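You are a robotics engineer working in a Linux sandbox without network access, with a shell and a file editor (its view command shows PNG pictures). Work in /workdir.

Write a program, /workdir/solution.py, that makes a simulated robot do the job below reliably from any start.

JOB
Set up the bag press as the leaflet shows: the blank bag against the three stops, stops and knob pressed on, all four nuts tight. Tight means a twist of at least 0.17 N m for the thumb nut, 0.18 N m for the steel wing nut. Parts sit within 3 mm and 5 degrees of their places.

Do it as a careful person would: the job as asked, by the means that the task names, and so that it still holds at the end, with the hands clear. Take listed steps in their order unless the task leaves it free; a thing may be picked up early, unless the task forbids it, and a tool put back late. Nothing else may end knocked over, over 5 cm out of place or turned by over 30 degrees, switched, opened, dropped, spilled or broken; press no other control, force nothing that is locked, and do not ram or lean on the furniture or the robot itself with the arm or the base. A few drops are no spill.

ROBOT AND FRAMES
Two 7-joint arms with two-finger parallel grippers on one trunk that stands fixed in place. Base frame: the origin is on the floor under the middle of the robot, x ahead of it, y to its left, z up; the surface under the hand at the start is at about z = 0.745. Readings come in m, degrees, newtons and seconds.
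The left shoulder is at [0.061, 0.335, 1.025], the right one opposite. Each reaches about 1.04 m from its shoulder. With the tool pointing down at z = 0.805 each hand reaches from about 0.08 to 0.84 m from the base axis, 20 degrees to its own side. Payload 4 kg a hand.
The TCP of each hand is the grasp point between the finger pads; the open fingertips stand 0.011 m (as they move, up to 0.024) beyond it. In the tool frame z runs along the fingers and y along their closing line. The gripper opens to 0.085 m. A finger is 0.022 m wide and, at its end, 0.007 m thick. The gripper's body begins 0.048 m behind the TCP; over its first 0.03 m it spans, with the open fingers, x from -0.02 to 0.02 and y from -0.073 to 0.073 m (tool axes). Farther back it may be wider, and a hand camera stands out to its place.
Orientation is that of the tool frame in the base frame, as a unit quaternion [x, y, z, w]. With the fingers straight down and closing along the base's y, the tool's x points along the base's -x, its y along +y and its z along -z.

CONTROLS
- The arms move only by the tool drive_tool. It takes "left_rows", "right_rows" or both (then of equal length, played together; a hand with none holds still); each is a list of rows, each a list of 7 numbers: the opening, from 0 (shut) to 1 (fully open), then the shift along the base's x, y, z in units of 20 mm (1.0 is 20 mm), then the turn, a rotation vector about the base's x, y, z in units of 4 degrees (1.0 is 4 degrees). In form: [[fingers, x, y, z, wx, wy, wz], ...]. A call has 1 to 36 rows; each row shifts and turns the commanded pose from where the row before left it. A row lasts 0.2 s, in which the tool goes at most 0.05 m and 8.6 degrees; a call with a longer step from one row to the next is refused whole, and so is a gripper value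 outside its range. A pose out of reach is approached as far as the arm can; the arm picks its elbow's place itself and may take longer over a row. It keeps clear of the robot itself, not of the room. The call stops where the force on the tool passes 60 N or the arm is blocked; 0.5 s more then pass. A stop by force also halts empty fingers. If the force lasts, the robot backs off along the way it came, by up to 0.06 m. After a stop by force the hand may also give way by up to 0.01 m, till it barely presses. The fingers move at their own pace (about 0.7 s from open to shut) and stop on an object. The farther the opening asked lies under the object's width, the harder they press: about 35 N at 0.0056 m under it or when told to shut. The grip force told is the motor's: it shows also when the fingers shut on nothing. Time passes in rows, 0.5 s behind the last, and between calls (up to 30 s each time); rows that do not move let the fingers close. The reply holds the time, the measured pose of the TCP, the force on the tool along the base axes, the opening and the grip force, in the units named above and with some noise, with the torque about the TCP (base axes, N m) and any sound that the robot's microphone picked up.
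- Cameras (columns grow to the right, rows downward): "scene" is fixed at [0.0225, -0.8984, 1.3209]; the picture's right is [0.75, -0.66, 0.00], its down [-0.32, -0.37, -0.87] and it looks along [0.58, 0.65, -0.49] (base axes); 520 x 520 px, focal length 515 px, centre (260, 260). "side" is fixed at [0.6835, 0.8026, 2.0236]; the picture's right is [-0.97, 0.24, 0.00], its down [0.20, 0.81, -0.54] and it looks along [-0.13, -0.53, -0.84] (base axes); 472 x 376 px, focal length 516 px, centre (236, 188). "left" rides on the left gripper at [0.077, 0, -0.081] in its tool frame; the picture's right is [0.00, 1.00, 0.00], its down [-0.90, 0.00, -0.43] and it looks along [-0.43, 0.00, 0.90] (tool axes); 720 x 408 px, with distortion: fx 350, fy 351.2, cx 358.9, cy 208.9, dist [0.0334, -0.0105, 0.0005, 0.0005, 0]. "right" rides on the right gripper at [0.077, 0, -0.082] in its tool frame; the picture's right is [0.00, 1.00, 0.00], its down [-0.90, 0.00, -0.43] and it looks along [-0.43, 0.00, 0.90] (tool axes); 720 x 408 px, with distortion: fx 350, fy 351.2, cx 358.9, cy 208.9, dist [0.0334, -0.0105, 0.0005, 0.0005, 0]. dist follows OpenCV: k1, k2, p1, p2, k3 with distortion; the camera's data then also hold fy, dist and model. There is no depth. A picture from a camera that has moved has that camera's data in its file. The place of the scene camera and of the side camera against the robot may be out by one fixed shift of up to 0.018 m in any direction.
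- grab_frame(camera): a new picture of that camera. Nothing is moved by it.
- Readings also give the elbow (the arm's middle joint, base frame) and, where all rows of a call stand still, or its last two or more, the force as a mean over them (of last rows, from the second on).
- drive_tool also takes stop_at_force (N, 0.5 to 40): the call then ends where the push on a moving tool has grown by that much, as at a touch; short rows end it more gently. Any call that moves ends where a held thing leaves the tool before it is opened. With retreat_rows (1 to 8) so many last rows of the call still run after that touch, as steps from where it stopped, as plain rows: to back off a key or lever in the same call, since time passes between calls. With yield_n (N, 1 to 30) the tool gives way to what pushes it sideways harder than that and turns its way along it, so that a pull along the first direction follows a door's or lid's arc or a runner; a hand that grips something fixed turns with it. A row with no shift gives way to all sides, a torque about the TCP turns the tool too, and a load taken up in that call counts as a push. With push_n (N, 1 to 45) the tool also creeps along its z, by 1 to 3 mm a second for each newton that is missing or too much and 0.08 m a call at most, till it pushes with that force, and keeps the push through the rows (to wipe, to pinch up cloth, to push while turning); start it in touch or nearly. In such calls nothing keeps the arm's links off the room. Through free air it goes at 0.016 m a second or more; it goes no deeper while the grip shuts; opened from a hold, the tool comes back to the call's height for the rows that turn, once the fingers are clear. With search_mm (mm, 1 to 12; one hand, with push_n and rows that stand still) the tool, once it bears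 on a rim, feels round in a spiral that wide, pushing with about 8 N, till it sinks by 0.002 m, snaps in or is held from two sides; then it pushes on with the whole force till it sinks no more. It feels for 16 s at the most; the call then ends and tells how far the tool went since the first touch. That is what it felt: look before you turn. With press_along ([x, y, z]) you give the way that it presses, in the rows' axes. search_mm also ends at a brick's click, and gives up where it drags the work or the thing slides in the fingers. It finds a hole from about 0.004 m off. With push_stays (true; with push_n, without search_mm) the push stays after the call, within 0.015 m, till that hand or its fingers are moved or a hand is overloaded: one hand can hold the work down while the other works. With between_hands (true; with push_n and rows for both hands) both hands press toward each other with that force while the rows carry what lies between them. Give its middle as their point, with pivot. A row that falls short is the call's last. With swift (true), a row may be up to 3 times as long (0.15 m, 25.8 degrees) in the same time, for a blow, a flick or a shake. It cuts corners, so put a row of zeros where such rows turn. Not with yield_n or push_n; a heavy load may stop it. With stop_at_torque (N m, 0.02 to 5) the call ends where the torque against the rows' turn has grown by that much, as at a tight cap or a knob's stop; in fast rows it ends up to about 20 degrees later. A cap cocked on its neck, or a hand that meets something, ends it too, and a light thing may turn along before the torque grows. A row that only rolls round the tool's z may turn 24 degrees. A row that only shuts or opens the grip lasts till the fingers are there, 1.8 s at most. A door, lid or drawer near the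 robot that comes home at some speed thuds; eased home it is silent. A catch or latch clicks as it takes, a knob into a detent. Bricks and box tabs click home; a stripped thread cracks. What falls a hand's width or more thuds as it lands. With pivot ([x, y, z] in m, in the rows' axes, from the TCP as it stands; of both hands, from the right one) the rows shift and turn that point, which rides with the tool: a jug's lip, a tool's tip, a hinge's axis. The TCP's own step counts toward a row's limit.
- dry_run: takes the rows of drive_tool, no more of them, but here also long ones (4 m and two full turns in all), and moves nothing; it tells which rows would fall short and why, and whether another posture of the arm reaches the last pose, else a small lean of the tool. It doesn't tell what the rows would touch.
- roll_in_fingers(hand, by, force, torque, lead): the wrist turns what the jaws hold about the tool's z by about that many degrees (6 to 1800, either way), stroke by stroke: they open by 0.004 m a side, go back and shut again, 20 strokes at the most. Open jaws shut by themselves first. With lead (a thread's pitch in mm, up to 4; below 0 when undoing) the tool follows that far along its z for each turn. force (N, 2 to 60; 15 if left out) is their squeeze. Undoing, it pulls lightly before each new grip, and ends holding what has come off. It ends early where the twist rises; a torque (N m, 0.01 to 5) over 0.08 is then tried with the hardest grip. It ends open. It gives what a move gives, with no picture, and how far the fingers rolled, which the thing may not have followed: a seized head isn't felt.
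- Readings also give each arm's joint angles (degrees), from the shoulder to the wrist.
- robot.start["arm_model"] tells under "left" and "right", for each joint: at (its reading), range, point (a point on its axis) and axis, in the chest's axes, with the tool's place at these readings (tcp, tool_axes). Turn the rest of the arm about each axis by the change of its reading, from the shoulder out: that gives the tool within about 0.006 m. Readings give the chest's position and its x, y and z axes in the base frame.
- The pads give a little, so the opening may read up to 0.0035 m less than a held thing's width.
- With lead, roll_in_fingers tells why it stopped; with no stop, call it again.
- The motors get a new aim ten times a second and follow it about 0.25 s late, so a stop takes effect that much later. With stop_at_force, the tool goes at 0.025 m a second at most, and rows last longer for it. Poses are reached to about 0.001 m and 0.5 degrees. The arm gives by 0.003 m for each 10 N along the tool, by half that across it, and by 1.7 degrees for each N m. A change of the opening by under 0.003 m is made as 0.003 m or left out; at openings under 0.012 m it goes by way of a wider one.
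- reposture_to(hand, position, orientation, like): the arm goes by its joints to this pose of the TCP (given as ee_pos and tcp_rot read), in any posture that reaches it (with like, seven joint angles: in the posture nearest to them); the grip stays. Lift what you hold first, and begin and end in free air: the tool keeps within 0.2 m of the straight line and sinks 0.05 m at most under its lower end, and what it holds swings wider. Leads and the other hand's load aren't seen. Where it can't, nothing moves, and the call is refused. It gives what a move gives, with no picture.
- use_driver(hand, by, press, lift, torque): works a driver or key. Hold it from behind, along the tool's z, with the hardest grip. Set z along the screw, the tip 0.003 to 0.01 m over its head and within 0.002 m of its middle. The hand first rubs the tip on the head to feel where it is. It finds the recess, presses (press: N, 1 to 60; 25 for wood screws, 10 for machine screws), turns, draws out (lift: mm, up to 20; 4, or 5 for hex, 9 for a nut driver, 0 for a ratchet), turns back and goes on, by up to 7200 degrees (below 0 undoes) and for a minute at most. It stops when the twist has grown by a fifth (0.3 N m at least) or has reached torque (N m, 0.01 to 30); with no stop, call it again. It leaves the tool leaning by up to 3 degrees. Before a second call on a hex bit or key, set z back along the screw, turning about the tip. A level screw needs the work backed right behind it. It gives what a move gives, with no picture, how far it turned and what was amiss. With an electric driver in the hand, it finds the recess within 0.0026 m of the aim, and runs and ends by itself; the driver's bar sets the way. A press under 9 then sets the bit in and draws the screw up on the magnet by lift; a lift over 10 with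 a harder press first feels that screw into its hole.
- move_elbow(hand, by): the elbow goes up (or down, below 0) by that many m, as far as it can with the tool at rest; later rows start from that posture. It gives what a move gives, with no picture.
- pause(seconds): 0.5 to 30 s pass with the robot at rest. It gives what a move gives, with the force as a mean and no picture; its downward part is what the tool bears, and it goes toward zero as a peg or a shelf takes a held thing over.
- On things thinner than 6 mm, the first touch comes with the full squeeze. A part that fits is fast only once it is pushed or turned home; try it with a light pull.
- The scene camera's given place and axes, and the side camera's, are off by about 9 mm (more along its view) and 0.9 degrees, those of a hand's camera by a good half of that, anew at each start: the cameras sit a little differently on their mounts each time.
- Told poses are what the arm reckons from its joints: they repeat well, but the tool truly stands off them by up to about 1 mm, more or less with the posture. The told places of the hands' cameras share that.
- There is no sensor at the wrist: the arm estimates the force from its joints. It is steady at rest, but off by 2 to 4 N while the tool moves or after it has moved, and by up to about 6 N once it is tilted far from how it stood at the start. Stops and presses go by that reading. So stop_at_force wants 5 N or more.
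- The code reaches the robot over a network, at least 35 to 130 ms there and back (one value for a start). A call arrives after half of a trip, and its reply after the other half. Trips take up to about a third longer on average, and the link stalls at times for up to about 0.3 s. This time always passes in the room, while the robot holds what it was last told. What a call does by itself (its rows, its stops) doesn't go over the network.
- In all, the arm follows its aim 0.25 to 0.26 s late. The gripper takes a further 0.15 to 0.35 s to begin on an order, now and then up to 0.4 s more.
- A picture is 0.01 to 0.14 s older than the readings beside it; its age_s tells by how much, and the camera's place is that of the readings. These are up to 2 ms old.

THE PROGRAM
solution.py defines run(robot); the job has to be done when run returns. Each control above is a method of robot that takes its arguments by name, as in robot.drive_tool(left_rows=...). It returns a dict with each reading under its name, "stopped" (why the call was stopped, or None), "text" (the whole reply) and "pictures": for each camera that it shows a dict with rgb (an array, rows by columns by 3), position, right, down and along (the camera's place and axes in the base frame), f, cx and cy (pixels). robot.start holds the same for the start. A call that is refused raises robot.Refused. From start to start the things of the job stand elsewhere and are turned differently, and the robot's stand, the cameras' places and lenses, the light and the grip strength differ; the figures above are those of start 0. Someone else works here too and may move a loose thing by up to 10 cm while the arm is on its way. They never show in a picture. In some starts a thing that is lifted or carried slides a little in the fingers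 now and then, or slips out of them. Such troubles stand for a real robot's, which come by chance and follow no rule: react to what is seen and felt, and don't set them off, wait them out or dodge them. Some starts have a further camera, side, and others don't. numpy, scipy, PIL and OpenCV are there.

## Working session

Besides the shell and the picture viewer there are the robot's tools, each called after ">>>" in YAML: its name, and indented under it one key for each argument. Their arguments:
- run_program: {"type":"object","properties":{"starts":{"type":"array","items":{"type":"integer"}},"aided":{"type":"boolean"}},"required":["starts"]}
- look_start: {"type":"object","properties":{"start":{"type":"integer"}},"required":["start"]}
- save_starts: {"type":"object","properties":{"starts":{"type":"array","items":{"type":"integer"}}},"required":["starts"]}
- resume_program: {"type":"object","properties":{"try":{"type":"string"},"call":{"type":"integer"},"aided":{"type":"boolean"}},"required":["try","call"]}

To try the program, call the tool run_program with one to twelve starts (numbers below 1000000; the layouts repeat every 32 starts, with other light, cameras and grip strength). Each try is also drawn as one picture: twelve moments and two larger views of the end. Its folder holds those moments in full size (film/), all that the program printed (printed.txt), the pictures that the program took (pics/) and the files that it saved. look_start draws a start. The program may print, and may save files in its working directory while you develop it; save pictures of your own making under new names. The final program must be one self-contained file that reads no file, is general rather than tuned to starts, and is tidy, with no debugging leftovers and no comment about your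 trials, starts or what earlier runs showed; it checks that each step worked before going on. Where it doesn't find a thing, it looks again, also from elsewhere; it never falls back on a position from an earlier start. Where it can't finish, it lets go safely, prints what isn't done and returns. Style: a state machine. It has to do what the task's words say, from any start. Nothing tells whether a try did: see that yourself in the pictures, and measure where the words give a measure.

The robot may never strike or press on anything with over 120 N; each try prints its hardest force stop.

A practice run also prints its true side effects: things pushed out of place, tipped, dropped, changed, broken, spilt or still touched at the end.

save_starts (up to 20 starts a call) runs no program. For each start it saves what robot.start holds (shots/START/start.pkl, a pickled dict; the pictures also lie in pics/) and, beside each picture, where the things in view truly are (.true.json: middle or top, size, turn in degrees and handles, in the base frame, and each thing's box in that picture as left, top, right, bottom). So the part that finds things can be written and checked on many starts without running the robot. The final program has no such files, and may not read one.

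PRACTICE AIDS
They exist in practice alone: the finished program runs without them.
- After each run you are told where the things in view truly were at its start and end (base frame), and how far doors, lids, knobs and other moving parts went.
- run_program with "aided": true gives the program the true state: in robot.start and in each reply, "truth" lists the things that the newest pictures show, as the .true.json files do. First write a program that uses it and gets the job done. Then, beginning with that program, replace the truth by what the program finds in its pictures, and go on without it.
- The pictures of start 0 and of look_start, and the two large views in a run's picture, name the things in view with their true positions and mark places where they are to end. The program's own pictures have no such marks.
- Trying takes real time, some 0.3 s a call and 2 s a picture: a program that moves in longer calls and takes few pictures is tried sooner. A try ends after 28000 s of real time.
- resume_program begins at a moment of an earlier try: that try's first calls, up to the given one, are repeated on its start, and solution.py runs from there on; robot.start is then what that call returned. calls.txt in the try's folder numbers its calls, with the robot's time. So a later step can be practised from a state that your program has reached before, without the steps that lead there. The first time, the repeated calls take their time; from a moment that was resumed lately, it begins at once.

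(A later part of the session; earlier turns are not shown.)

View /workdir/tmp/a.png

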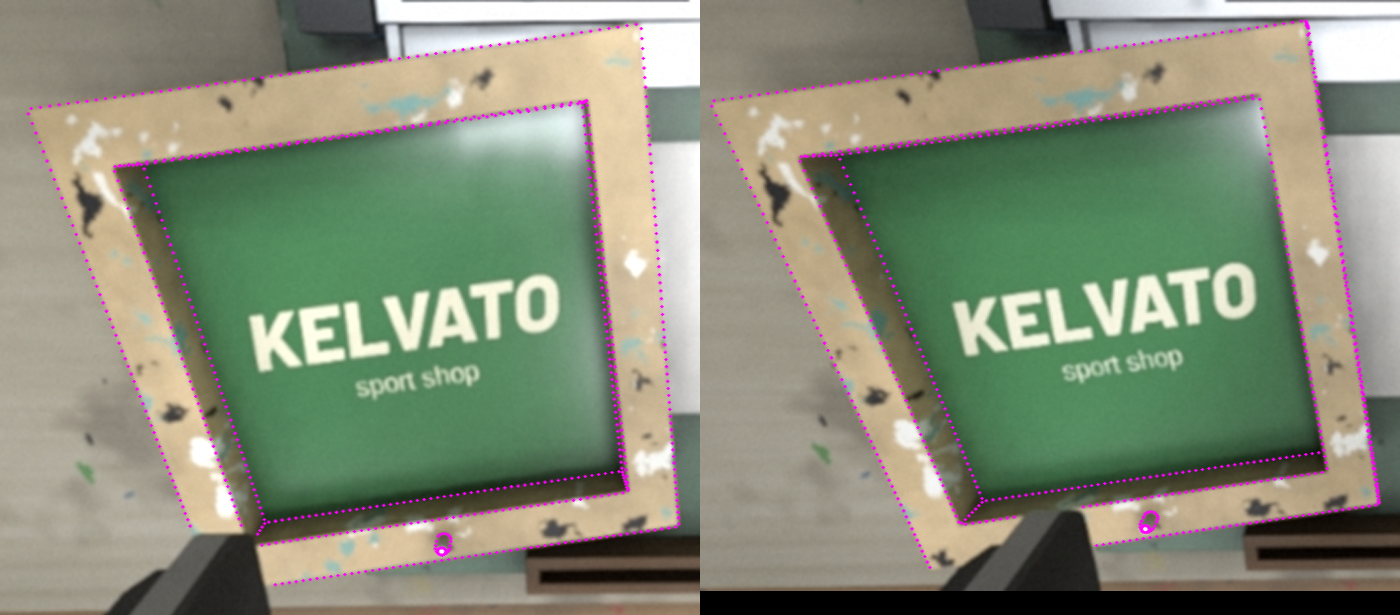

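```bash
cd /workdir && wc -l src/*.py && cat exp/devwrap.py | head -80
```

```text
   425 src/a_geom.py
   113 src/b_shapes.py
   142 src/b_things.py
   179 src/c_arm.py
   125 src/d_calib.py
   198 src/e_find.py
   363 src/f_world.py
   398 src/g_plan.py
   717 src/h_job.py
  2660 total
import pickle,os,sys,json,time,io,traceback
_log=open('log.txt','w'); _S={'n':0,'t':0.0,'pic':0,'t0':time.time()}
def _f(x):
    if isinstance(x,np.ndarray): return '['+' '.join(_f(float(v)) for v in x.ravel())+']'
    if isinstance(x,(float,np.floating)): return f'{x:.1f}' if abs(x)>=2 else f'{x:.3f}'.rstrip('0').rstrip('.') or '0'
    if isinstance(x,(tuple,list)): return '('+' '.join(_f(v) for v in x)+')'
    return str(x).replace('\n',' / ').replace('; the commanded pose is now the measured one','').replace('it sank and bears again, or is held from two sides','sank')
def log(*a): _log.write('   '+' '.join(_f(x) for x in a)+'\n'); _log.flush()
def log_miss(arm):
    if distance(arm.aim,arm.pose)>3.5*MM:
        t=arm.reply['text']; log('MISS',(arm.pose.p-arm.aim.p)/MM,rotation_vector(arm.pose.R@arm.aim.R.T),arm.force,t[t.index('chest axes'):].partition('\n')[2][:300])
def log_world(w):
    for t in w.things: log('  ',t.kind.name,w.plate.pose.inv(t.place)/MM,t.pose.yaw,t.pose.tilt,t.rating)
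    log('plate',w.plate.pose.p,w.plate.pose.yaw,'hunches',[(r,k[0].tone,w.plate.pose.inv(p)[:2]/MM) for r,k,p in w.hunches])
def log_transfer(t):
    a,b=t.start@t.take,t.goal@t.hold
    log('transfer',t.arm.side,'final' if t.final else 'ROUGH' if t.rough else 'STAGE',t.cost,'w',t.width/MM,'pick',a.p,*yaw_and_lean(a.R),'put',b.p,*yaw_and_lean(b.R))
def show(tag,view,*pairs):
    uv=view.project(pairs[0][1](pairs[0][0].corners)); lo=np.maximum(uv.min(0)-40,0).astype(int); hi=np.minimum(uv.max(0)+40,view.size).astype(int)
    if (hi<=lo+2).any(): lo,hi=np.zeros(2,int),view.size
    s=400/max(hi-lo); im=cv2.resize(np.ascontiguousarray(view.rgb[lo[1]:hi[1],lo[0]:hi[0],::-1]),None,fx=s,fy=s,interpolation=cv2.INTER_CUBIC)
    for sh,po in pairs:
        for p in shown_edges(view,sh,po)[2]: cv2.circle(im,tuple(np.round(((p-lo+0.5)*s-0.5)*8).astype(int)),8,(255,0,255),-1,cv2.LINE_AA,3)
    _S['pic']+=1; cv2.imwrite(f"v{_S['pic']:03d}_{tag}.jpg",im); log('pic',_S['pic'])if 0 else None
def snap(tag,arm):
    for cam in ('scene',arm.side):
        _S['pic']+=1; cv2.imwrite(f"v{_S['pic']:03d}_{tag}_{cam}.jpg",arm.robot.grab_frame(camera=cam)['pictures'][cam]['rgb'][:,:,::-1])
class _Counting:
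    def __init__(s,r): s._r=r; s.start=r.start; s.Refused=r.Refused
    def __getattr__(s,name):
        def call(**kw):
            try: reply=getattr(s._r,name)(**kw)
            except s.Refused as e: log('REFUSED',name,str(e)[:300]); raise
            _S['n']+=1; _S['t']=reply.get('t',_S['t']); text=reply.get('text') or ''
            if name in('move_elbow','reposture_to'): log(name,kw.get('by'))
            if not reply.get('stopped') and ('measured one' in text or 'push_n' in kw): log('TEXT',[l for l in text.split('\n') if not l.startswith(('left','right','chest','t:'))])
            if 'heard' in text: log('HEARD',text[text.index('heard'):].split('\n')[0])
            if reply.get('stopped') and not ({'stop_at_force','push_n','stop_at_torque'}&set(kw) and 'limit' not in reply['stopped'] and 'left' not in reply['stopped'][30:]): log('STOPPED',reply['stopped'][:250])
            return reply
        return call
_KINDS={k.name:k for k in list(globals().values()) if isinstance(k,Kind)}
_CLS={c.__name__:c for c in (Pose,Thing,World,Arm,Step,Transfer)}
def _pack(o,memo):
    if isinstance(o,Kind): return ('@kind',o.name)
    if isinstance(o,(Shape,_Counting)): return None
    if type(o).__name__ in _CLS:
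        if id(o) not in memo: memo[id(o)]={'@cls':type(o).__name__}; memo[id(o)].update({k:_pack(v,memo) for k,v in vars(o).items() if k not in('reply','pins')})
        return memo[id(o)]
    if isinstance(o,(list,tuple)): return type(o)(_pack(v,memo) for v in o)
    return o
def _unpack(o,memo):
    if isinstance(o,tuple) and o and isinstance(o[0],str) and o[0]=='@kind': return _KINDS[o[1]]
    if isinstance(o,dict) and '@cls' in o:
        if id(o) not in memo:
            x=memo[id(o)]=object.__new__(_CLS[o['@cls']]); vars(x).update({k:_unpack(v,memo) for k,v in o.items() if k!='@cls'})
            if isinstance(x,Thing): x.shape=x.kind.shape
        return memo[id(o)]
    if isinstance(o,(list,tuple)): return type(o)(_unpack(v,memo) for v in o)
    return o
def _wrap(name,f):
    def state(self):
        if name in('choose','fasten','carry','seat','check','align_bag'):
            memo={}; pickle.dump((name,{k:_pack(v,memo) for k,v in vars(self).items()}),open(f"ck_{_S['n']:04d}.pkl",'wb'))
        _log.write(f"{name} {self.steps[0].kind.name if self.steps else ''} #{_S['n']} t{_S['t']:.0f} v{_S['pic']+1} {self.arm.side if self.arm else ''}\n"); _log.flush()
        if name=='choose' and len(self.steps)<=CONF.get('until',-1): return None
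        if time.time()-_S['t0']>CONF.get('real',3600): log('OUT OF TIME'); return None
        try: return f(self)
        except Trouble as e:
            log('TROUBLE',e); _S['troubles']=_S.get('troubles',0)+1
            if _S['troubles']>=CONF.get('troubles',99): return None
            raise
    return state
for _n in 'find_plate survey choose follow_hunch search search_nearby inspect plan sight_bar grasp carry set_down seat lay_bag fasten press screw_thumb_nut screw_wing_nut align_bag nudge_bag check track_plate recover give_up finish'.split():
    setattr(Job,_n,_wrap(_n,getattr(Job,_n)))
CONF=json.load(open('/workdir/tmp/conf.json')); HOOK=None
def run(robot):
    r=_Counting(robot); t0=time.time()
    if robot.start['t']>1 and CONF.get('resume'):
        found=[]
        for ck in CONF['resume']:
```

```bash
cd /workdir && cat src/h_job.py
```

```text
# ---------------------------------------------------------------- the job

# Places to look at (mm, plate's frame), each with the yaw of the hand.
SURVEY = {"left": [(-330, -60, -90), (-330, 90, 0), (-330, -70, 0), (-330, 230, 90), (-350, 270, 0), (-330, -40, 90),
                   (-110, 30, 45), (-60, 230, 150)],
          "right": [(360, -80, -90), (380, 200, -90), (380, 210, 0), (380, 30, 0), (380, -120, 0), (360, -50, 90),
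                    (20, 0, -45), (150, 230, -150)]}
SEARCH_SPOTS = [(100, -160), (300, -130), (470, -130), (470, 60), (300, 60), (470, 260), (300, 260), (100, 60)]
SEARCH_YAWS = [-45, 45, 110]
PINS_OF = {PLATE: PLATE_PINS, BAR: BAR_PINS, SCREEN: SCREEN_PINS}
BAG_CONTACTS = np.array([(-145, 2.5, 0), (-141.5, -57.5, 0), (102.5, -57.5, 0)]) * MM
THREAD_PITCH = 1 * MM
MOST_TROUBLES, MOST_ROUNDS, MOST_NUDGES = 8, 14, 12


class Trouble(Exception):
    """Something did not go as planned."""


class Step:
    """One part to be fitted: its place on its base, and how far above that place it first meets the base (mm).

    A part that has to be pressed or screwed home stays perched above its place till then.
    """

    def __init__(self, kind, base, spot, entry, perch=0.0, yaw=0.0):
        self.kind, self.base, self.spot = kind, base, placed(*np.multiply(spot, MM), yaw)
        self.entry, self.perch = entry * MM, perch * MM
        self.troubles = self.rounds = self.stagings = self.searches = self.nudges = 0

    def covers(self, points, margin):
        """Which of these points of the base lie under the part in its place, or within the margin round it."""
        points, corners = self.spot.inv(points)[..., :2], self.kind.shape.corners[:, :2]
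        return ((points > corners.min(0) - margin) & (points < corners.max(0) + margin)).all(-1)

    def pins(self):
        """The shape of the base's pins at the part's place, or None."""
        pins = [pin for pin in PINS_OF[self.base] if self.covers(pin.mean(0) * MM, 0.018)]
        return Shape(pins, step=0.7) if pins and self.kind is not BAG else None


def leaflet_steps():
    return ([Step(STOP, PLATE, (*xy, 0), 9, 3) for xy in STOP_PINS]
            + [Step(REST, PLATE, (*xy, 0), 14) for xy in REST_PLACES]
            + [Step(BLOCK, PLATE, (*xy, 0), 40) for xy in HINGE_STUDS]
            + [Step(BAR, PLATE, (0, 95, 0), 21)]
            + [Step(KEEPER, PLATE, (*xy, 21), 19) for xy in HINGE_STUDS]
            + [Step(THUMB_NUT, PLATE, (*xy, 30), 10, 6.5) for xy in HINGE_STUDS]
            + [Step(BAG, PLATE, (19.5, -1.2, 0), 18), Step(SCREEN, BAR, (0, -95.3, 3), 19)]
            + [Step(JAW, BAR, (*xy, 23), 21) for xy in BAR_STUDS]
            + [Step(WING_NUT, BAR, (*xy, 31.3), 12.7, 9, 90) for xy in BAR_STUDS]
            + [Step(KNOB, SCREEN, (0, -85, 20), 9, 3), Step(SQUEEGEE, PLATE, (0, SLOT_Y, 0), 18)])


class Job:
    """The state machine.  A state is a method that returns the next state, or raises Trouble."""

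    def __init__(self, robot):
        self.robot, self.world, self.steps = robot, World(), leaflet_steps()
        self.arms = [Arm(robot, side) for side in ("left", "right")]
        self.arm = self.thing = self.obstacle = self.transfer = self.target = self.lost = None
        self.holding = self.plate_in_doubt = False

    def run(self, state):
        while state:
            try:
                state = state()
            except (Trouble, self.robot.Refused) as trouble:
                print(f"{self.step.kind.name}: {trouble}")
                self.step.troubles += 1
                state = None if state == self.give_up else self.recover if self.step.troubles < MOST_TROUBLES else self.give_up

    @property
    def step(self):
        return self.steps[0]

    @property
    def goal(self):
        return self.world.one(self.step.base).pose @ self.step.spot

    @property
    def snapped(self):
        """Whether a snap was heard since the part was picked up."""
        return any("snap" in arm.news for arm in self.arms)

    def favouring(self, arm, by):
        return {other: by * (other is not arm) for other in self.arms}

    def nearest_arm(self, place):
        return min(self.arms, key=lambda arm: np.linalg.norm(arm.shoulder - place))

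    # ------------------------------------------------------------ moving and looking

    def use(self, arm):
        """Makes this the working arm, with the other one out of its way."""
        if self.arm not in (None, arm):
            self.park()
        self.arm = arm

    def park(self):
        self.go(Pose(self.arm.shoulder + 0.29 * X + 0.21 * self.arm.outward + 0.03 * Z, DOWN))

    def go(self, pose, opening=None):
        """Takes the hand, and what it holds, through free air to the pose."""
        arm, load = self.arm, self.thing if self.holding else None
        if opening is not None:
            arm.asked_opening = opening
        for attempt in range(3):
            way = route(self.world, arm, pose, load)
            if way and arm.move(*way, pace=0.028 if load else 0.045) and distance(arm.aim, arm.pose) < 6 * MM:
                arm.trim()
                arm.raise_elbow()
                return
            log("go failed", bool(way), arm.reply["stopped"], pose.p - arm.pose.p)  #DEV
            arm.take_pose_as_aim()
            self.check_hold()
            arm.raise_elbow()
            if attempt or not way:
                retreat = Pose(arm.shoulder + (0.36, 0, 0.09), tool_rotation(arm.yaw))
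                arm.move(*route(self.world, arm, retreat, load) or [arm.aim.raised(0.05)])
                arm.unwind()
        arm.missed.append(pose)
        raise Trouble("the arm found no way")

    def descend(self, above, below, force, pace):
        """Goes straight down from one pose to the other; tells whether it met nothing on the way."""
        return self.arm.move(above, below, pace=pace, stop_at_force=force)

    def check_hold(self):
        if self.holding and (self.arm.opening < self.transfer.width - 5 * MM or "left the tool" in self.arm.news):
            held = self.arm.pose @ self.thing.in_hand
            lowest = held(self.thing.shape.corners)[:, 2].min()
            self.thing.pose = held.raised(self.world.ground(held.p[None], self.thing)[0] - lowest)
            self.thing.rating, self.holding = 0.0, False
            raise Trouble("it slipped out of the fingers")

    def look_at(self, place, span, yaw=None, *but, along=Z):
        """Two views of the place, from a little apart."""
        arm, pose = self.arm, viewpoint(self.world, self.arm, place, span, yaw, *but, along=along)
        if not pose:
            raise Trouble("there is no view of it")
        self.go(pose, FULL_OPENING)
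        views = [arm.look()]
        others = [pose.shifted(side * 0.05 * pose.R[:, 1]) for side in (1, -1)]
        other = min(others, key=lambda it: arm.strain(it.p, it.R) - 99 * self.world.clearance(hand_boxes(FULL_OPENING), it))
        self.go(other if arm.strain(other.p, other.R) < np.inf else pose.raised(0.03))
        return views + [arm.look()]

    def tour(self, arm, spots, span):
        """Pictures of these spots; those that the arm cannot get to see are left out."""
        pictures = []
        for x, y, yaw in spots:
            target = self.world.plate.pose((x * MM, y * MM, 0.06 if abs(yaw) == 150 else -PLATE_THICKNESS))
            pose = viewpoint(self.world, arm, target, span, yaw, *self.world.riders(self.world.plate))
            if pose:
                self.use(arm)
                self.go(pose, FULL_OPENING)
                pictures.append(arm.picture())
        return pictures

    def sight_base(self, views):
        """Puts the step's base where these views show it; that cancels the errors of the arm and its camera."""
        base, pins = self.world.one(self.step.base), self.step.pins
        views = self.world.dress(views, base, *self.world.all(PINS))
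        pose = slid_onto_edges(views, [base.shape, pins] if pins else [base.shape], base.pose, 8 * MM)
        if pins:
            pose, score = centred_on_pins(views, pins, pose)
        else:
            pose = fit(views, base.shape, pose, (1.5, 1.5, 0.02, 0.01, 0.01, 0.1), (3, 2, 2))
            score = edge_score(views, base.shape, pose)
        log("base", ((pose @ self.step.spot).p - self.goal.p) / MM, score)  #DEV
        show("base", views[0], (pins or base.shape, pose))  #DEV
        if score < 0.4 - 0.04 * self.step.troubles:
            self.plate_in_doubt = True
            raise Trouble(f"the {base.kind.name} is not where it was seen")
        self.plate_in_doubt |= distance(pose, base.pose) > 4 * MM
        motion = pose @ base.pose.inv
        self.world.shift(base, motion)
        return motion

    def sight_in_place(self, views):
        """Tells whether these views show the part at the step's place or perched over it; if so, its pose is set."""
        thing, step = self.thing, self.step
        views = self.world.dress(views, thing)
        starts = [slid_onto_edges(views, [thing.shape], self.goal @ placed(z=rise, yaw=yaw), 4 * MM)
                  for rise in {0, step.perch} for yaw in (range(0, 180, 10) if step.kind is WING_NUT else [0])]
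        fits = [fit(views, thing.shape, start, (2, 2, 2, 1.5, 1.5, 5), (6, 4, 3, 2, 2)) for start in starts]
        seen = best(Thing(thing.kind, pose, edge_score(views, thing.shape, pose)) for pose in fits)
        log("in place", (seen.place - self.goal(thing.shape.centre)) / MM, rotation_vector(seen.pose.R @ self.goal.R.T), seen.rating, colour_score(views, thing.kind, seen.pose))  #DEV
        show("check", views[0], (thing.shape, seen.pose))  #DEV
        if seen.rating < 0.5 or not self.at_place(seen):
            return False
        thing.pose = seen.pose
        return True

    # ------------------------------------------------------------ states: finding things

    def find_plate(self):
        """Looks from where the hands start, from their easy postures, and then from ever higher up."""
        views = [arm.view(self.robot.start["pictures"][arm.side]) for arm in self.arms]
        for rise in (0, 0.06, 0.12):
            for arm in self.arms:
                arm.move(arm.aim.shifted(rise * (Z - arm.outward))) if rise else arm.unwind()
                views.append(arm.look())
            for view in views:
                view.grey = colour_cast(view.smooth[view.open_area > 0][::50])
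            self.world.spot_plate(views)
            if self.world.plate:
                return self.survey
        return self.give_up

    def survey(self):
        """Tours the bench with both cameras, calibrates them on those pictures, and finds all the things."""
        world, views = self.world, []
        for arm in self.arms:
            pictures = self.tour(arm, SURVEY[arm.side], 0.28)
            if not calibrate(arm, pictures):
                raise Trouble(f"the {arm.side} camera does not make out its fingers")
            bench = world.plate.pose(np.random.default_rng(0).uniform((0.26, -0.18, -0.018), (0.46, 0.37, -0.018), (300, 3)) * (-arm.outward[1], 1, 1))
            own = [arm.view(picture) for picture in pictures]
            arm.grey = colour_cast(np.vstack([view.sample(view.project(bench)[None])[0][view.sees(bench)] for view in own]))
            views += [arm.view(picture) for picture in pictures]
        world.spot_fixtures(views)
        world.spot_loose_things(views, LOOSE_KINDS)
        log_world(world)  #DEV
        return self.choose

    def choose(self):
        """Picks the part for the leaflet's next step."""
        world = self.world
        if not self.steps:
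            return self.finish
        if self.plate_in_doubt:
            return self.track_plate
        if self.lost:
            return self.search_nearby
        if world.open_hunches():
            return self.follow_hunch
        if not world.loose(self.step.kind):
            return self.search
        self.step.rounds += 1
        self.thing = min(world.loose(self.step.kind), key=lambda thing: (
            not self.at_place(thing), thing.rating > 0, not self.in_the_way(thing), thing.troubles, thing is not self.thing,
            thing.pose.tilt + 50 * np.linalg.norm(thing.place - self.goal.p)))
        if self.obstacle in world.things:
            self.thing = self.obstacle
        elif not self.in_the_way(self.thing):
            self.thing = next(filter(self.in_the_way, world.loose(*SMALL_KINDS)), self.thing)
        return self.inspect if self.step.rounds <= MOST_ROUNDS else self.give_up

    def in_the_way(self, thing):
        """Whether the thing lies at, under or next to the step's place."""
        return self.step.covers((self.world.one(self.step.base).pose.inv @ thing.pose)(thing.shape.points), 8 * MM).any()

    def at_place(self, thing):
        """Whether the thing sits at the step's place, or perches over it."""
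        if thing.kind is not self.step.kind:
            return False
        apart = thing.place - self.goal(thing.shape.centre)
        if thing.kind is BAG:
            return thing.pose.tilt < 20 and np.linalg.norm(apart) < 0.06
        pose = min((thing.pose @ same for same in thing.kind.same), key=lambda it: distance(it, self.goal))
        square = (np.linalg.norm(rotation_vector(pose.R @ self.goal.R.T)) < 5
                  and np.ptp((pose(thing.shape.corners) - self.goal(thing.shape.corners))[:, 2]) < 5 * MM)
        return (np.linalg.norm(apart[:2]) < 4.5 * MM and -3 * MM < apart[2] < self.step.perch + 3 * MM
                and (thing.pose.tilt < 9 if self.step.perch else square))

    def follow_hunch(self):
        """Takes a close look at the likeliest of the patches that were unclear from afar."""
        _, kinds, place = hunch = max(self.world.open_hunches(), key=lambda hunch: hunch[0])
        self.world.hunches = [other for other in self.world.hunches if other is not hunch]
        if viewpoint(self.world, self.nearest_arm(place), place, 0.17):
            self.use(self.nearest_arm(place))
            seen = self.world.spot_at(self.look_at(place, 0.17), kinds, place, SURE - 0.04 * self.step.searches)
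            log("hunch", place, seen and (seen.kind.name, seen.rating))  #DEV
        return self.choose

    def look_for(self, kind, tours):
        views = [arm.view(picture) for arm, spots in tours.items() for picture in self.tour(arm, spots, 0.26)]
        self.world.hunches = []
        for all_ways in (False, True):
            self.world.spot_loose_things(views, [kind], all_ways)
        log_world(self.world)  #DEV
        return self.choose

    def search_nearby(self):
        """Looks for a lost part round where it was last."""
        thing, self.lost = self.lost, None
        x, y, _ = self.world.plate.pose.inv(thing.place) / MM
        return self.look_for(thing.kind, {self.nearest_arm(thing.place): [(x, y - 50, 0), (x, y + 50, 0), (x - 50, y, 90), (x + 50, y, -90)]})

    def search(self):
        """Looks for the missing part over the whole bench, from new sides each time."""
< truncated lines 297-427 >
...5))
        self.check_hold()
        self.arm.move(tool.raised(-0.5 * MM), pace=0.004, stop_at_force=10)
        log("set down", (self.arm.pose.p - tool.p) / MM, self.arm.reply["stopped"])  #DEV
        self.release()
        self.obstacle = None
        return self.choose

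    def seat(self):
        """Lowers the part onto its pins or into its place; where it bears on a rim, it feels for the way in."""
        arm, step, tool = self.arm, self.step, self.target @ self.thing.in_hand.inv
        above = tool.raised(step.entry + 0.01)
        self.go(above)
        self.check_hold()
        arm.move(above)
        if step.kind is SCREEN:
            tool = self.lead_in(tool)
        for attempt in range(5):
            height = arm.pose.p[2] - tool.p[2]
            if attempt == 0 or height > step.entry + 3 * MM:
                arm.move(tool.raised(-0.006), pace=0.0025, stop_at_force=7)
            else:
                arm.feel_down(12)
            log("seat", (arm.pose.p - tool.p) / MM, rotation_vector(arm.pose.R @ tool.R.T), arm.force, (arm.reply["stopped"] or "")[:50])  #DEV
            self.check_hold()
            on_its_pins = attempt > 1 and step.entry - 6 * MM > height
            if arm.pose.p[2] - tool.p[2] < step.perch + (6.5 if on_its_pins else 1.5) * MM:
                self.release()
                return self.fasten
            if np.linalg.norm((arm.pose.p - tool.p)[:2]) > 8 * MM:
                break
        raise Trouble("it does not go down")

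    def lead_in(self, tool):
        """Brings the screen in edge by edge, first against the bar's back, then against one cheek; returns the pose for seating it."""
        across, away = self.target.R[:, 0], self.target.R[:, 1]
        side = np.sign(self.target.inv(tool.p)[0])

        def posed(pitch, roll, outward, forward, up):
            leaning = tool.turned(turn(across, -pitch) @ turn(away, side * roll), self.target((side * 0.1, 0.095, 0)))
            return leaning.shifted((side * outward * across + forward * away + up * Z) * MM)

        for way, lowered in (([posed(4.5, 0, 0, -3, 22)], posed(4.5, 0, 0, -3, 12)),
                             ([posed(4.5, 0, 0, 1, 12), posed(0, 0, 0, 1, 12), posed(0, 3, -3.5, 1, 12)], posed(0, 3, -3.5, 1, 4))):
            self.arm.move(*way, pace=0.002, swing=1.5)
            if not self.arm.move(lowered, pace=0.003, stop_at_force=8):
                raise Trouble("it meets something on its way in")
        self.arm.move(posed(0, 3, 2.5, 1, 4), posed(0, 0, 2.5, 1, 4), posed(0, 0, 0, 1, 3), pace=0.002, swing=1)
        return posed(0, 0, 0, 1, 0)

    def release(self):
        arm = self.arm
        self.thing.pose, self.holding = arm.pose @ self.thing.in_hand, False
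        arm.set_opening(self.transfer.last_opening)
        if not arm.move(arm.aim.shifted(0.04 * way_out(arm.aim)), pace=0.015):
            arm.take_pose_as_aim()

    def lay_bag(self):
        """Stands the bag just behind the front stops, and lowers it onto its back with the far finger."""
        arm, bag = self.arm, self.thing
        tool, foot = self.target @ bag.in_hand.inv, self.target((0, -57.5 * MM, 0))
        across = self.goal.R[:, 0]
        leaning = tool.turned(turn(across, -10), foot)
        arm.move(tool, leaning, pace=0.006, swing=3)
        self.holding = False
        arm.set_opening(0.022)
        top = self.target((0, 57.5 * MM, 0))
        tips = leaning((0, 0, fingertip(0.022) - 0.014))
        along = (tips - top) @ across * across
        arc = [Pose(foot + turn(across, -angle) @ (top - foot) + along - 0.011 * self.goal.R[:, 1] - (fingertip(0.022) - 0.014) * tool.R[:, 2], tool.R)
               for angle in range(20, 61, 5)]
        arm.move(*arc, pace=0.008, swing=3)
        arm.move(arm.aim.shifted(0.02 * self.goal.R[:, 1]), arm.aim.shifted(0.025 * self.goal.R[:, 1] + 0.04 * Z), pace=0.006)
        bag.pose = self.goal.shifted(3 * MM * across)
        return self.align_bag

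    # ------------------------------------------------------------ states: making a part fast

    def fasten(self):
        return {STOP: self.press, KNOB: self.press, THUMB_NUT: self.screw_thumb_nut, WING_NUT: self.screw_wing_nut,
                BAG: self.align_bag}.get(self.step.kind, self.check)

    def press(self):
        """Presses the part home with the shut fingertips, listening for its snap."""
        thing = self.thing
        top = np.r_[thing.pose.p[:2], self.goal(thing.shape.corners)[:, 2].max()]
        stance = fingertip_stance(self.world, self.favouring(self.arm, 1), top, thing)
        if not stance:
            raise Trouble("no hand can press it")
        arm, pose = stance
        self.use(arm)
        self.go(pose.raised(0.015), 0)
        self.descend(pose.raised(0.014), pose.raised(-0.045), 40, 0.003)
        left = abs(arm.pose.p[2] - pose.p[2])
        if not self.snapped and left < self.step.perch + MM:
            arm.move(pose.raised(-0.037), pace=0.003)
        log("pressed", (arm.pose.p - pose.p) / MM, arm.force, self.snapped)  #DEV
        arm.move(pose.raised(0.03))
        if left > (self.step.perch + MM if self.snapped else 1.2 * MM * (self.step.troubles > 1)):
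            raise Trouble("it is not home")
        thing.pose = Pose(np.r_[thing.pose.p[:2], self.goal.p[2]], self.goal.R)
        return self.check

    def begin_strokes(self, height, opening, carried):
        """Strokes round the nut as it will sit in the end, and how far above that it is now."""
        nut = self.thing
        rise = np.clip(nut.pose.p[2] - self.goal.p[2], 0, self.step.perch)
        nut.pose = placed(*nut.pose.p[:2], self.goal.p[2], nut.pose.yaw)
        strokes = plan_strokes(self.world, self.favouring(self.arm, 1), nut, height, opening, carried)
        if not strokes:
            raise Trouble("no hand can turn it")
        log("strokes", strokes.arm.side, strokes.lean, strokes.first, strokes.last, rise / MM)  #DEV
        self.use(strokes.arm)
        return strokes, rise

    def straddle(self, strokes, yaw, rise, opening):
        """Brings the open fingers down round the nut."""
        self.go(strokes.at(yaw, 0.034), opening)
        if not self.descend(strokes.at(yaw, 0.032), strokes.at(yaw, rise), 12, 0.005):
            raise Trouble("the fingers met something on their way down")

    def screw_thumb_nut(self):
        """Turns the nut with the hardest grip, stroke by stroke, till it stands and its corners force the fingers apart."""
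        strokes, rise = self.begin_strokes(6.5 * MM, 0.034, True)
        arm, first, last = self.arm, strokes.first, strokes.last
        self.straddle(strokes, first, rise, 0.034)
        while rise > -6 * THREAD_PITCH:
            arm.set_opening(0.015)
            if abs(arm.opening - 0.023) > 3 * MM:
                raise Trouble("the fingers did not shut on it")
            openings = []
            for start, end in itertools.pairwise([first, *np.linspace(last, last + 44, 5 if rise < MM else 1)[::-1]]):
                strokes.sweep(start, end, max(rise, 0))
                openings.append(arm.opening)
            log("stroke", rise / MM, (arm.pose.p - arm.aim.p) / MM, arm.force, np.round(np.array(openings) / MM, 1))  #DEV
            arm.set_opening(0.034)
            if (openings - np.minimum.accumulate(openings)).max() > 0.6 * MM:
                arm.move(arm.aim.raised(0.04), pace=0.015)
                return self.check
            rise -= (first - last) / 360 * THREAD_PITCH
            strokes.sweep(last, first, max(rise, 0))
        raise Trouble("it does not get tight")

    def screw_wing_nut(self):
        """Drives the wings round between the nearly shut fingers, half a turn a time, till the twist rises twice running."""
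        strokes, rise = self.begin_strokes(10 * MM, 0.047, False)
        arm, wings, last, tight = self.arm, self.thing.pose.yaw, strokes.last + 15, 0

        def entry():
            return strokes.first - (strokes.first - wings) % 180

        yaw = entry()
        self.straddle(strokes, yaw, rise, 0.03)
        while rise > -5 * THREAD_PITCH:
            arm.set_opening(0.02)
            if arm.opening > 0.026:
                raise Trouble("the wings lie across the fingers")
            through = strokes.sweep(yaw, last, max(rise, 0), rise < 2.3 * MM, stop_at_torque=0.4)
            log("stroke", rise / MM, yaw, arm.yaw, (arm.pose.p - arm.aim.p) / MM, arm.force, arm.torque, (arm.reply["stopped"] or "")[:60])  #DEV
            for _ in range(0 if through else 5):
                if arm.torque[2] < 0.42:
                    arm.move(strokes.at(arm.yaw - 3, max(rise, 0)))
                    log("   on", arm.torque[2], arm.opening)  #DEV
            rise -= max(yaw - arm.yaw - 35, 0) / 360 * THREAD_PITCH
            wings, twist = arm.yaw + 35, arm.let_go(0.047)
            log("   twist", twist)  #DEV
            tight = tight + 1 if twist > 0.26 else 0
            if tight == 2:
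                arm.move(arm.aim.raised(0.04), pace=0.015)
                self.thing.pose = placed(*self.thing.pose.p, wings)
                return self.check
            strokes.sweep(arm.yaw, entry(), max(rise, 0))
            yaw = entry()
        raise Trouble("it does not get tight")

    def align_bag(self):
        """Measures the gaps between the bag and the three stops."""
        world, bag = self.world, self.thing
        views = self.look_at(self.goal.p, 0.3, 0, bag)
        world.track_stops(views)
        views = world.dress(views, bag)
        starts = [slid_onto_edges(views, [bag.shape], pose, 0.018) for pose in (placed(*bag.pose.p[:2], PLATE_LEVEL, bag.pose.yaw), self.goal)]
        seen = best(sighting(views, BAG, fit(views, bag.shape, start, (4, 4, 0.05, 0.02, 0.02, 4), (8, 5, 3, 2, 2))) for start in starts)
        log("bag", (self.goal.inv @ seen.pose).p / MM, (self.goal.inv @ seen.pose).yaw, seen.rating)  #DEV
        show("bag", views[0], (bag.shape, seen.pose), (THREE_STOPS_SHAPE, world.plate.pose))  #DEV
        if seen.rating < SURE:
            raise Trouble("it does not lie flat on the plate")
        bag.pose = seen.pose
        return self.nudge_bag if self.bag_gaps().max() > (1 + 0.15 * self.step.nudges) * MM else self.next_step

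    def bag_gaps(self):
        """How far the bag stands off the left stop and off the two front stops."""
        moved = (self.goal.inv @ self.thing.pose)(BAG_CONTACTS) - BAG_CONTACTS
        return moved[(0, 1, 2), (0, 1, 1)]

    def nudge_bag(self):
        """Closes the widest gap: the shut fingertips push the bag's opposite edge, no farther than the gap is wide."""
        bag, gaps, pad = self.thing, self.bag_gaps(), 6.65 * MM
        self.step.nudges += 1
        if gaps.argmax() == 0:
            inward, edges = -X, [(145, y, 0) for y in (0, -20, 20)]
        else:
            inward, edges = -Y, [(x, 57.5, 0) for x in ((-20, -137), (-20, 99))[gaps.argmax() - 1]]
        for edge in np.multiply(edges, MM):
            start = bag.pose(edge - (pad + 2 * MM) * inward)
            reach = self.goal.R @ inward * ((edge - self.goal.inv(start)) @ inward - pad + 0.5 * MM)
            stance = fingertip_stance(self.world, self.favouring(self.arm, 2), start, bag, reach=reach)
            if stance and self.step.nudges < MOST_NUDGES:
                arm, pose = stance
                self.use(arm)
                self.go(pose.raised(0.015), 0)
                arm.move(pose.raised(0.014), pose.raised(-2 * MM), pace=0.004)
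                pose = pose.raised(arm.pose.p[2] - pose.p[2] - 0.2 * MM)
                arm.move(pose, pose.shifted(reach), pace=0.002)
                log("nudged", reach / MM, (arm.pose.p - arm.aim.p) / MM, (pose.p[2] - stance[1].p[2]) / MM, arm.force)  #DEV
                arm.move(pose.shifted(reach - 2 * MM * unit(reach)), pose.raised(0.03), pace=0.01)
                return self.align_bag
        raise Trouble("it does not come to lie against the stops")

    # ------------------------------------------------------------ states: checking, recovering, ending

    def check(self):
        """Looks whether the part sits at its place; if not, it finds out how else the part lies."""
        thing = self.thing
        views = self.look_at(thing.place, 0.15 + thing.shape.radius, None, thing)
        if not self.sight_in_place(views):
            self.lost = None if self.world.spot_again(views, thing) else thing
            self.plate_in_doubt = True
            raise Trouble("it does not sit at its place")
        return self.next_step

    def next_step(self):
        thing, goal = self.thing, self.goal
        self.plate_in_doubt |= np.linalg.norm((thing.pose.p - goal.p)[:2]) > 3 * MM
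        thing.pose = placed(*goal.p, thing.pose.yaw if thing.kind is WING_NUT else goal.yaw)
        thing.base, self.obstacle = self.world.one(self.step.base), None
        if self.steps.pop(0).troubles and thing.kind is SCREEN:
            return self.recheck_bag
        return self.choose

    def recheck_bag(self):
        """Takes up the bag's step again: a screen that went in badly may have shifted the bag."""
        self.steps.insert(0, next(step for step in leaflet_steps() if step.kind is BAG))
        self.thing = self.world.one(BAG)
        self.thing.base = None
        return self.align_bag

    def track_plate(self):
        """Looks whether the plate has been shifted."""
        self.plate_in_doubt = False
        self.world.track_plate(self.look_at(self.world.plate.pose.p, 0.36, None, *self.world.all(BAG, SCREEN)))
        return self.choose

    def recover(self):
        """Frees the hand, setting down what it holds, so that the step can begin anew."""
        arm, thing = self.arm, self.thing
        if not self.world.all(PINS):
            return self.survey if self.world.plate else self.find_plate
        if thing:
            thing.troubles += 1
        self.plate_in_doubt |= self.step.troubles % 3 == 2
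        arm.take_pose_as_aim()
        if self.holding:
            arm.move(arm.aim.raised(0.05), pace=0.015)
            self.check_hold()
            self.target = plan_putting_aside(self.world, arm, thing)
            if self.target:
                return self.set_down
            return self.give_up
        if self.world.clearance(hand_boxes(arm.opening), arm.pose) < 0.01:
            arm.set_opening(min(arm.opening + 2 * PLAY, FULL_OPENING))
            arm.move(arm.aim.raised(0.04), pace=0.015)
        return self.choose

    def give_up(self):
        """Lets go of what is held where it touches down, and tells what is not done."""
        print("Not done:", ", ".join(step.kind.name for step in self.steps))
        if self.holding:
            self.arm.move(self.arm.aim.raised(MAT_LEVEL - self.arm.aim.p[2]), pace=0.005, stop_at_force=8)
            self.release()
        if self.arm:
            self.park()

    def finish(self):
        self.park()
        print("The bag press is set up.")


def run(robot):
    job = Job(robot)
    job.run(job.find_plate)
```

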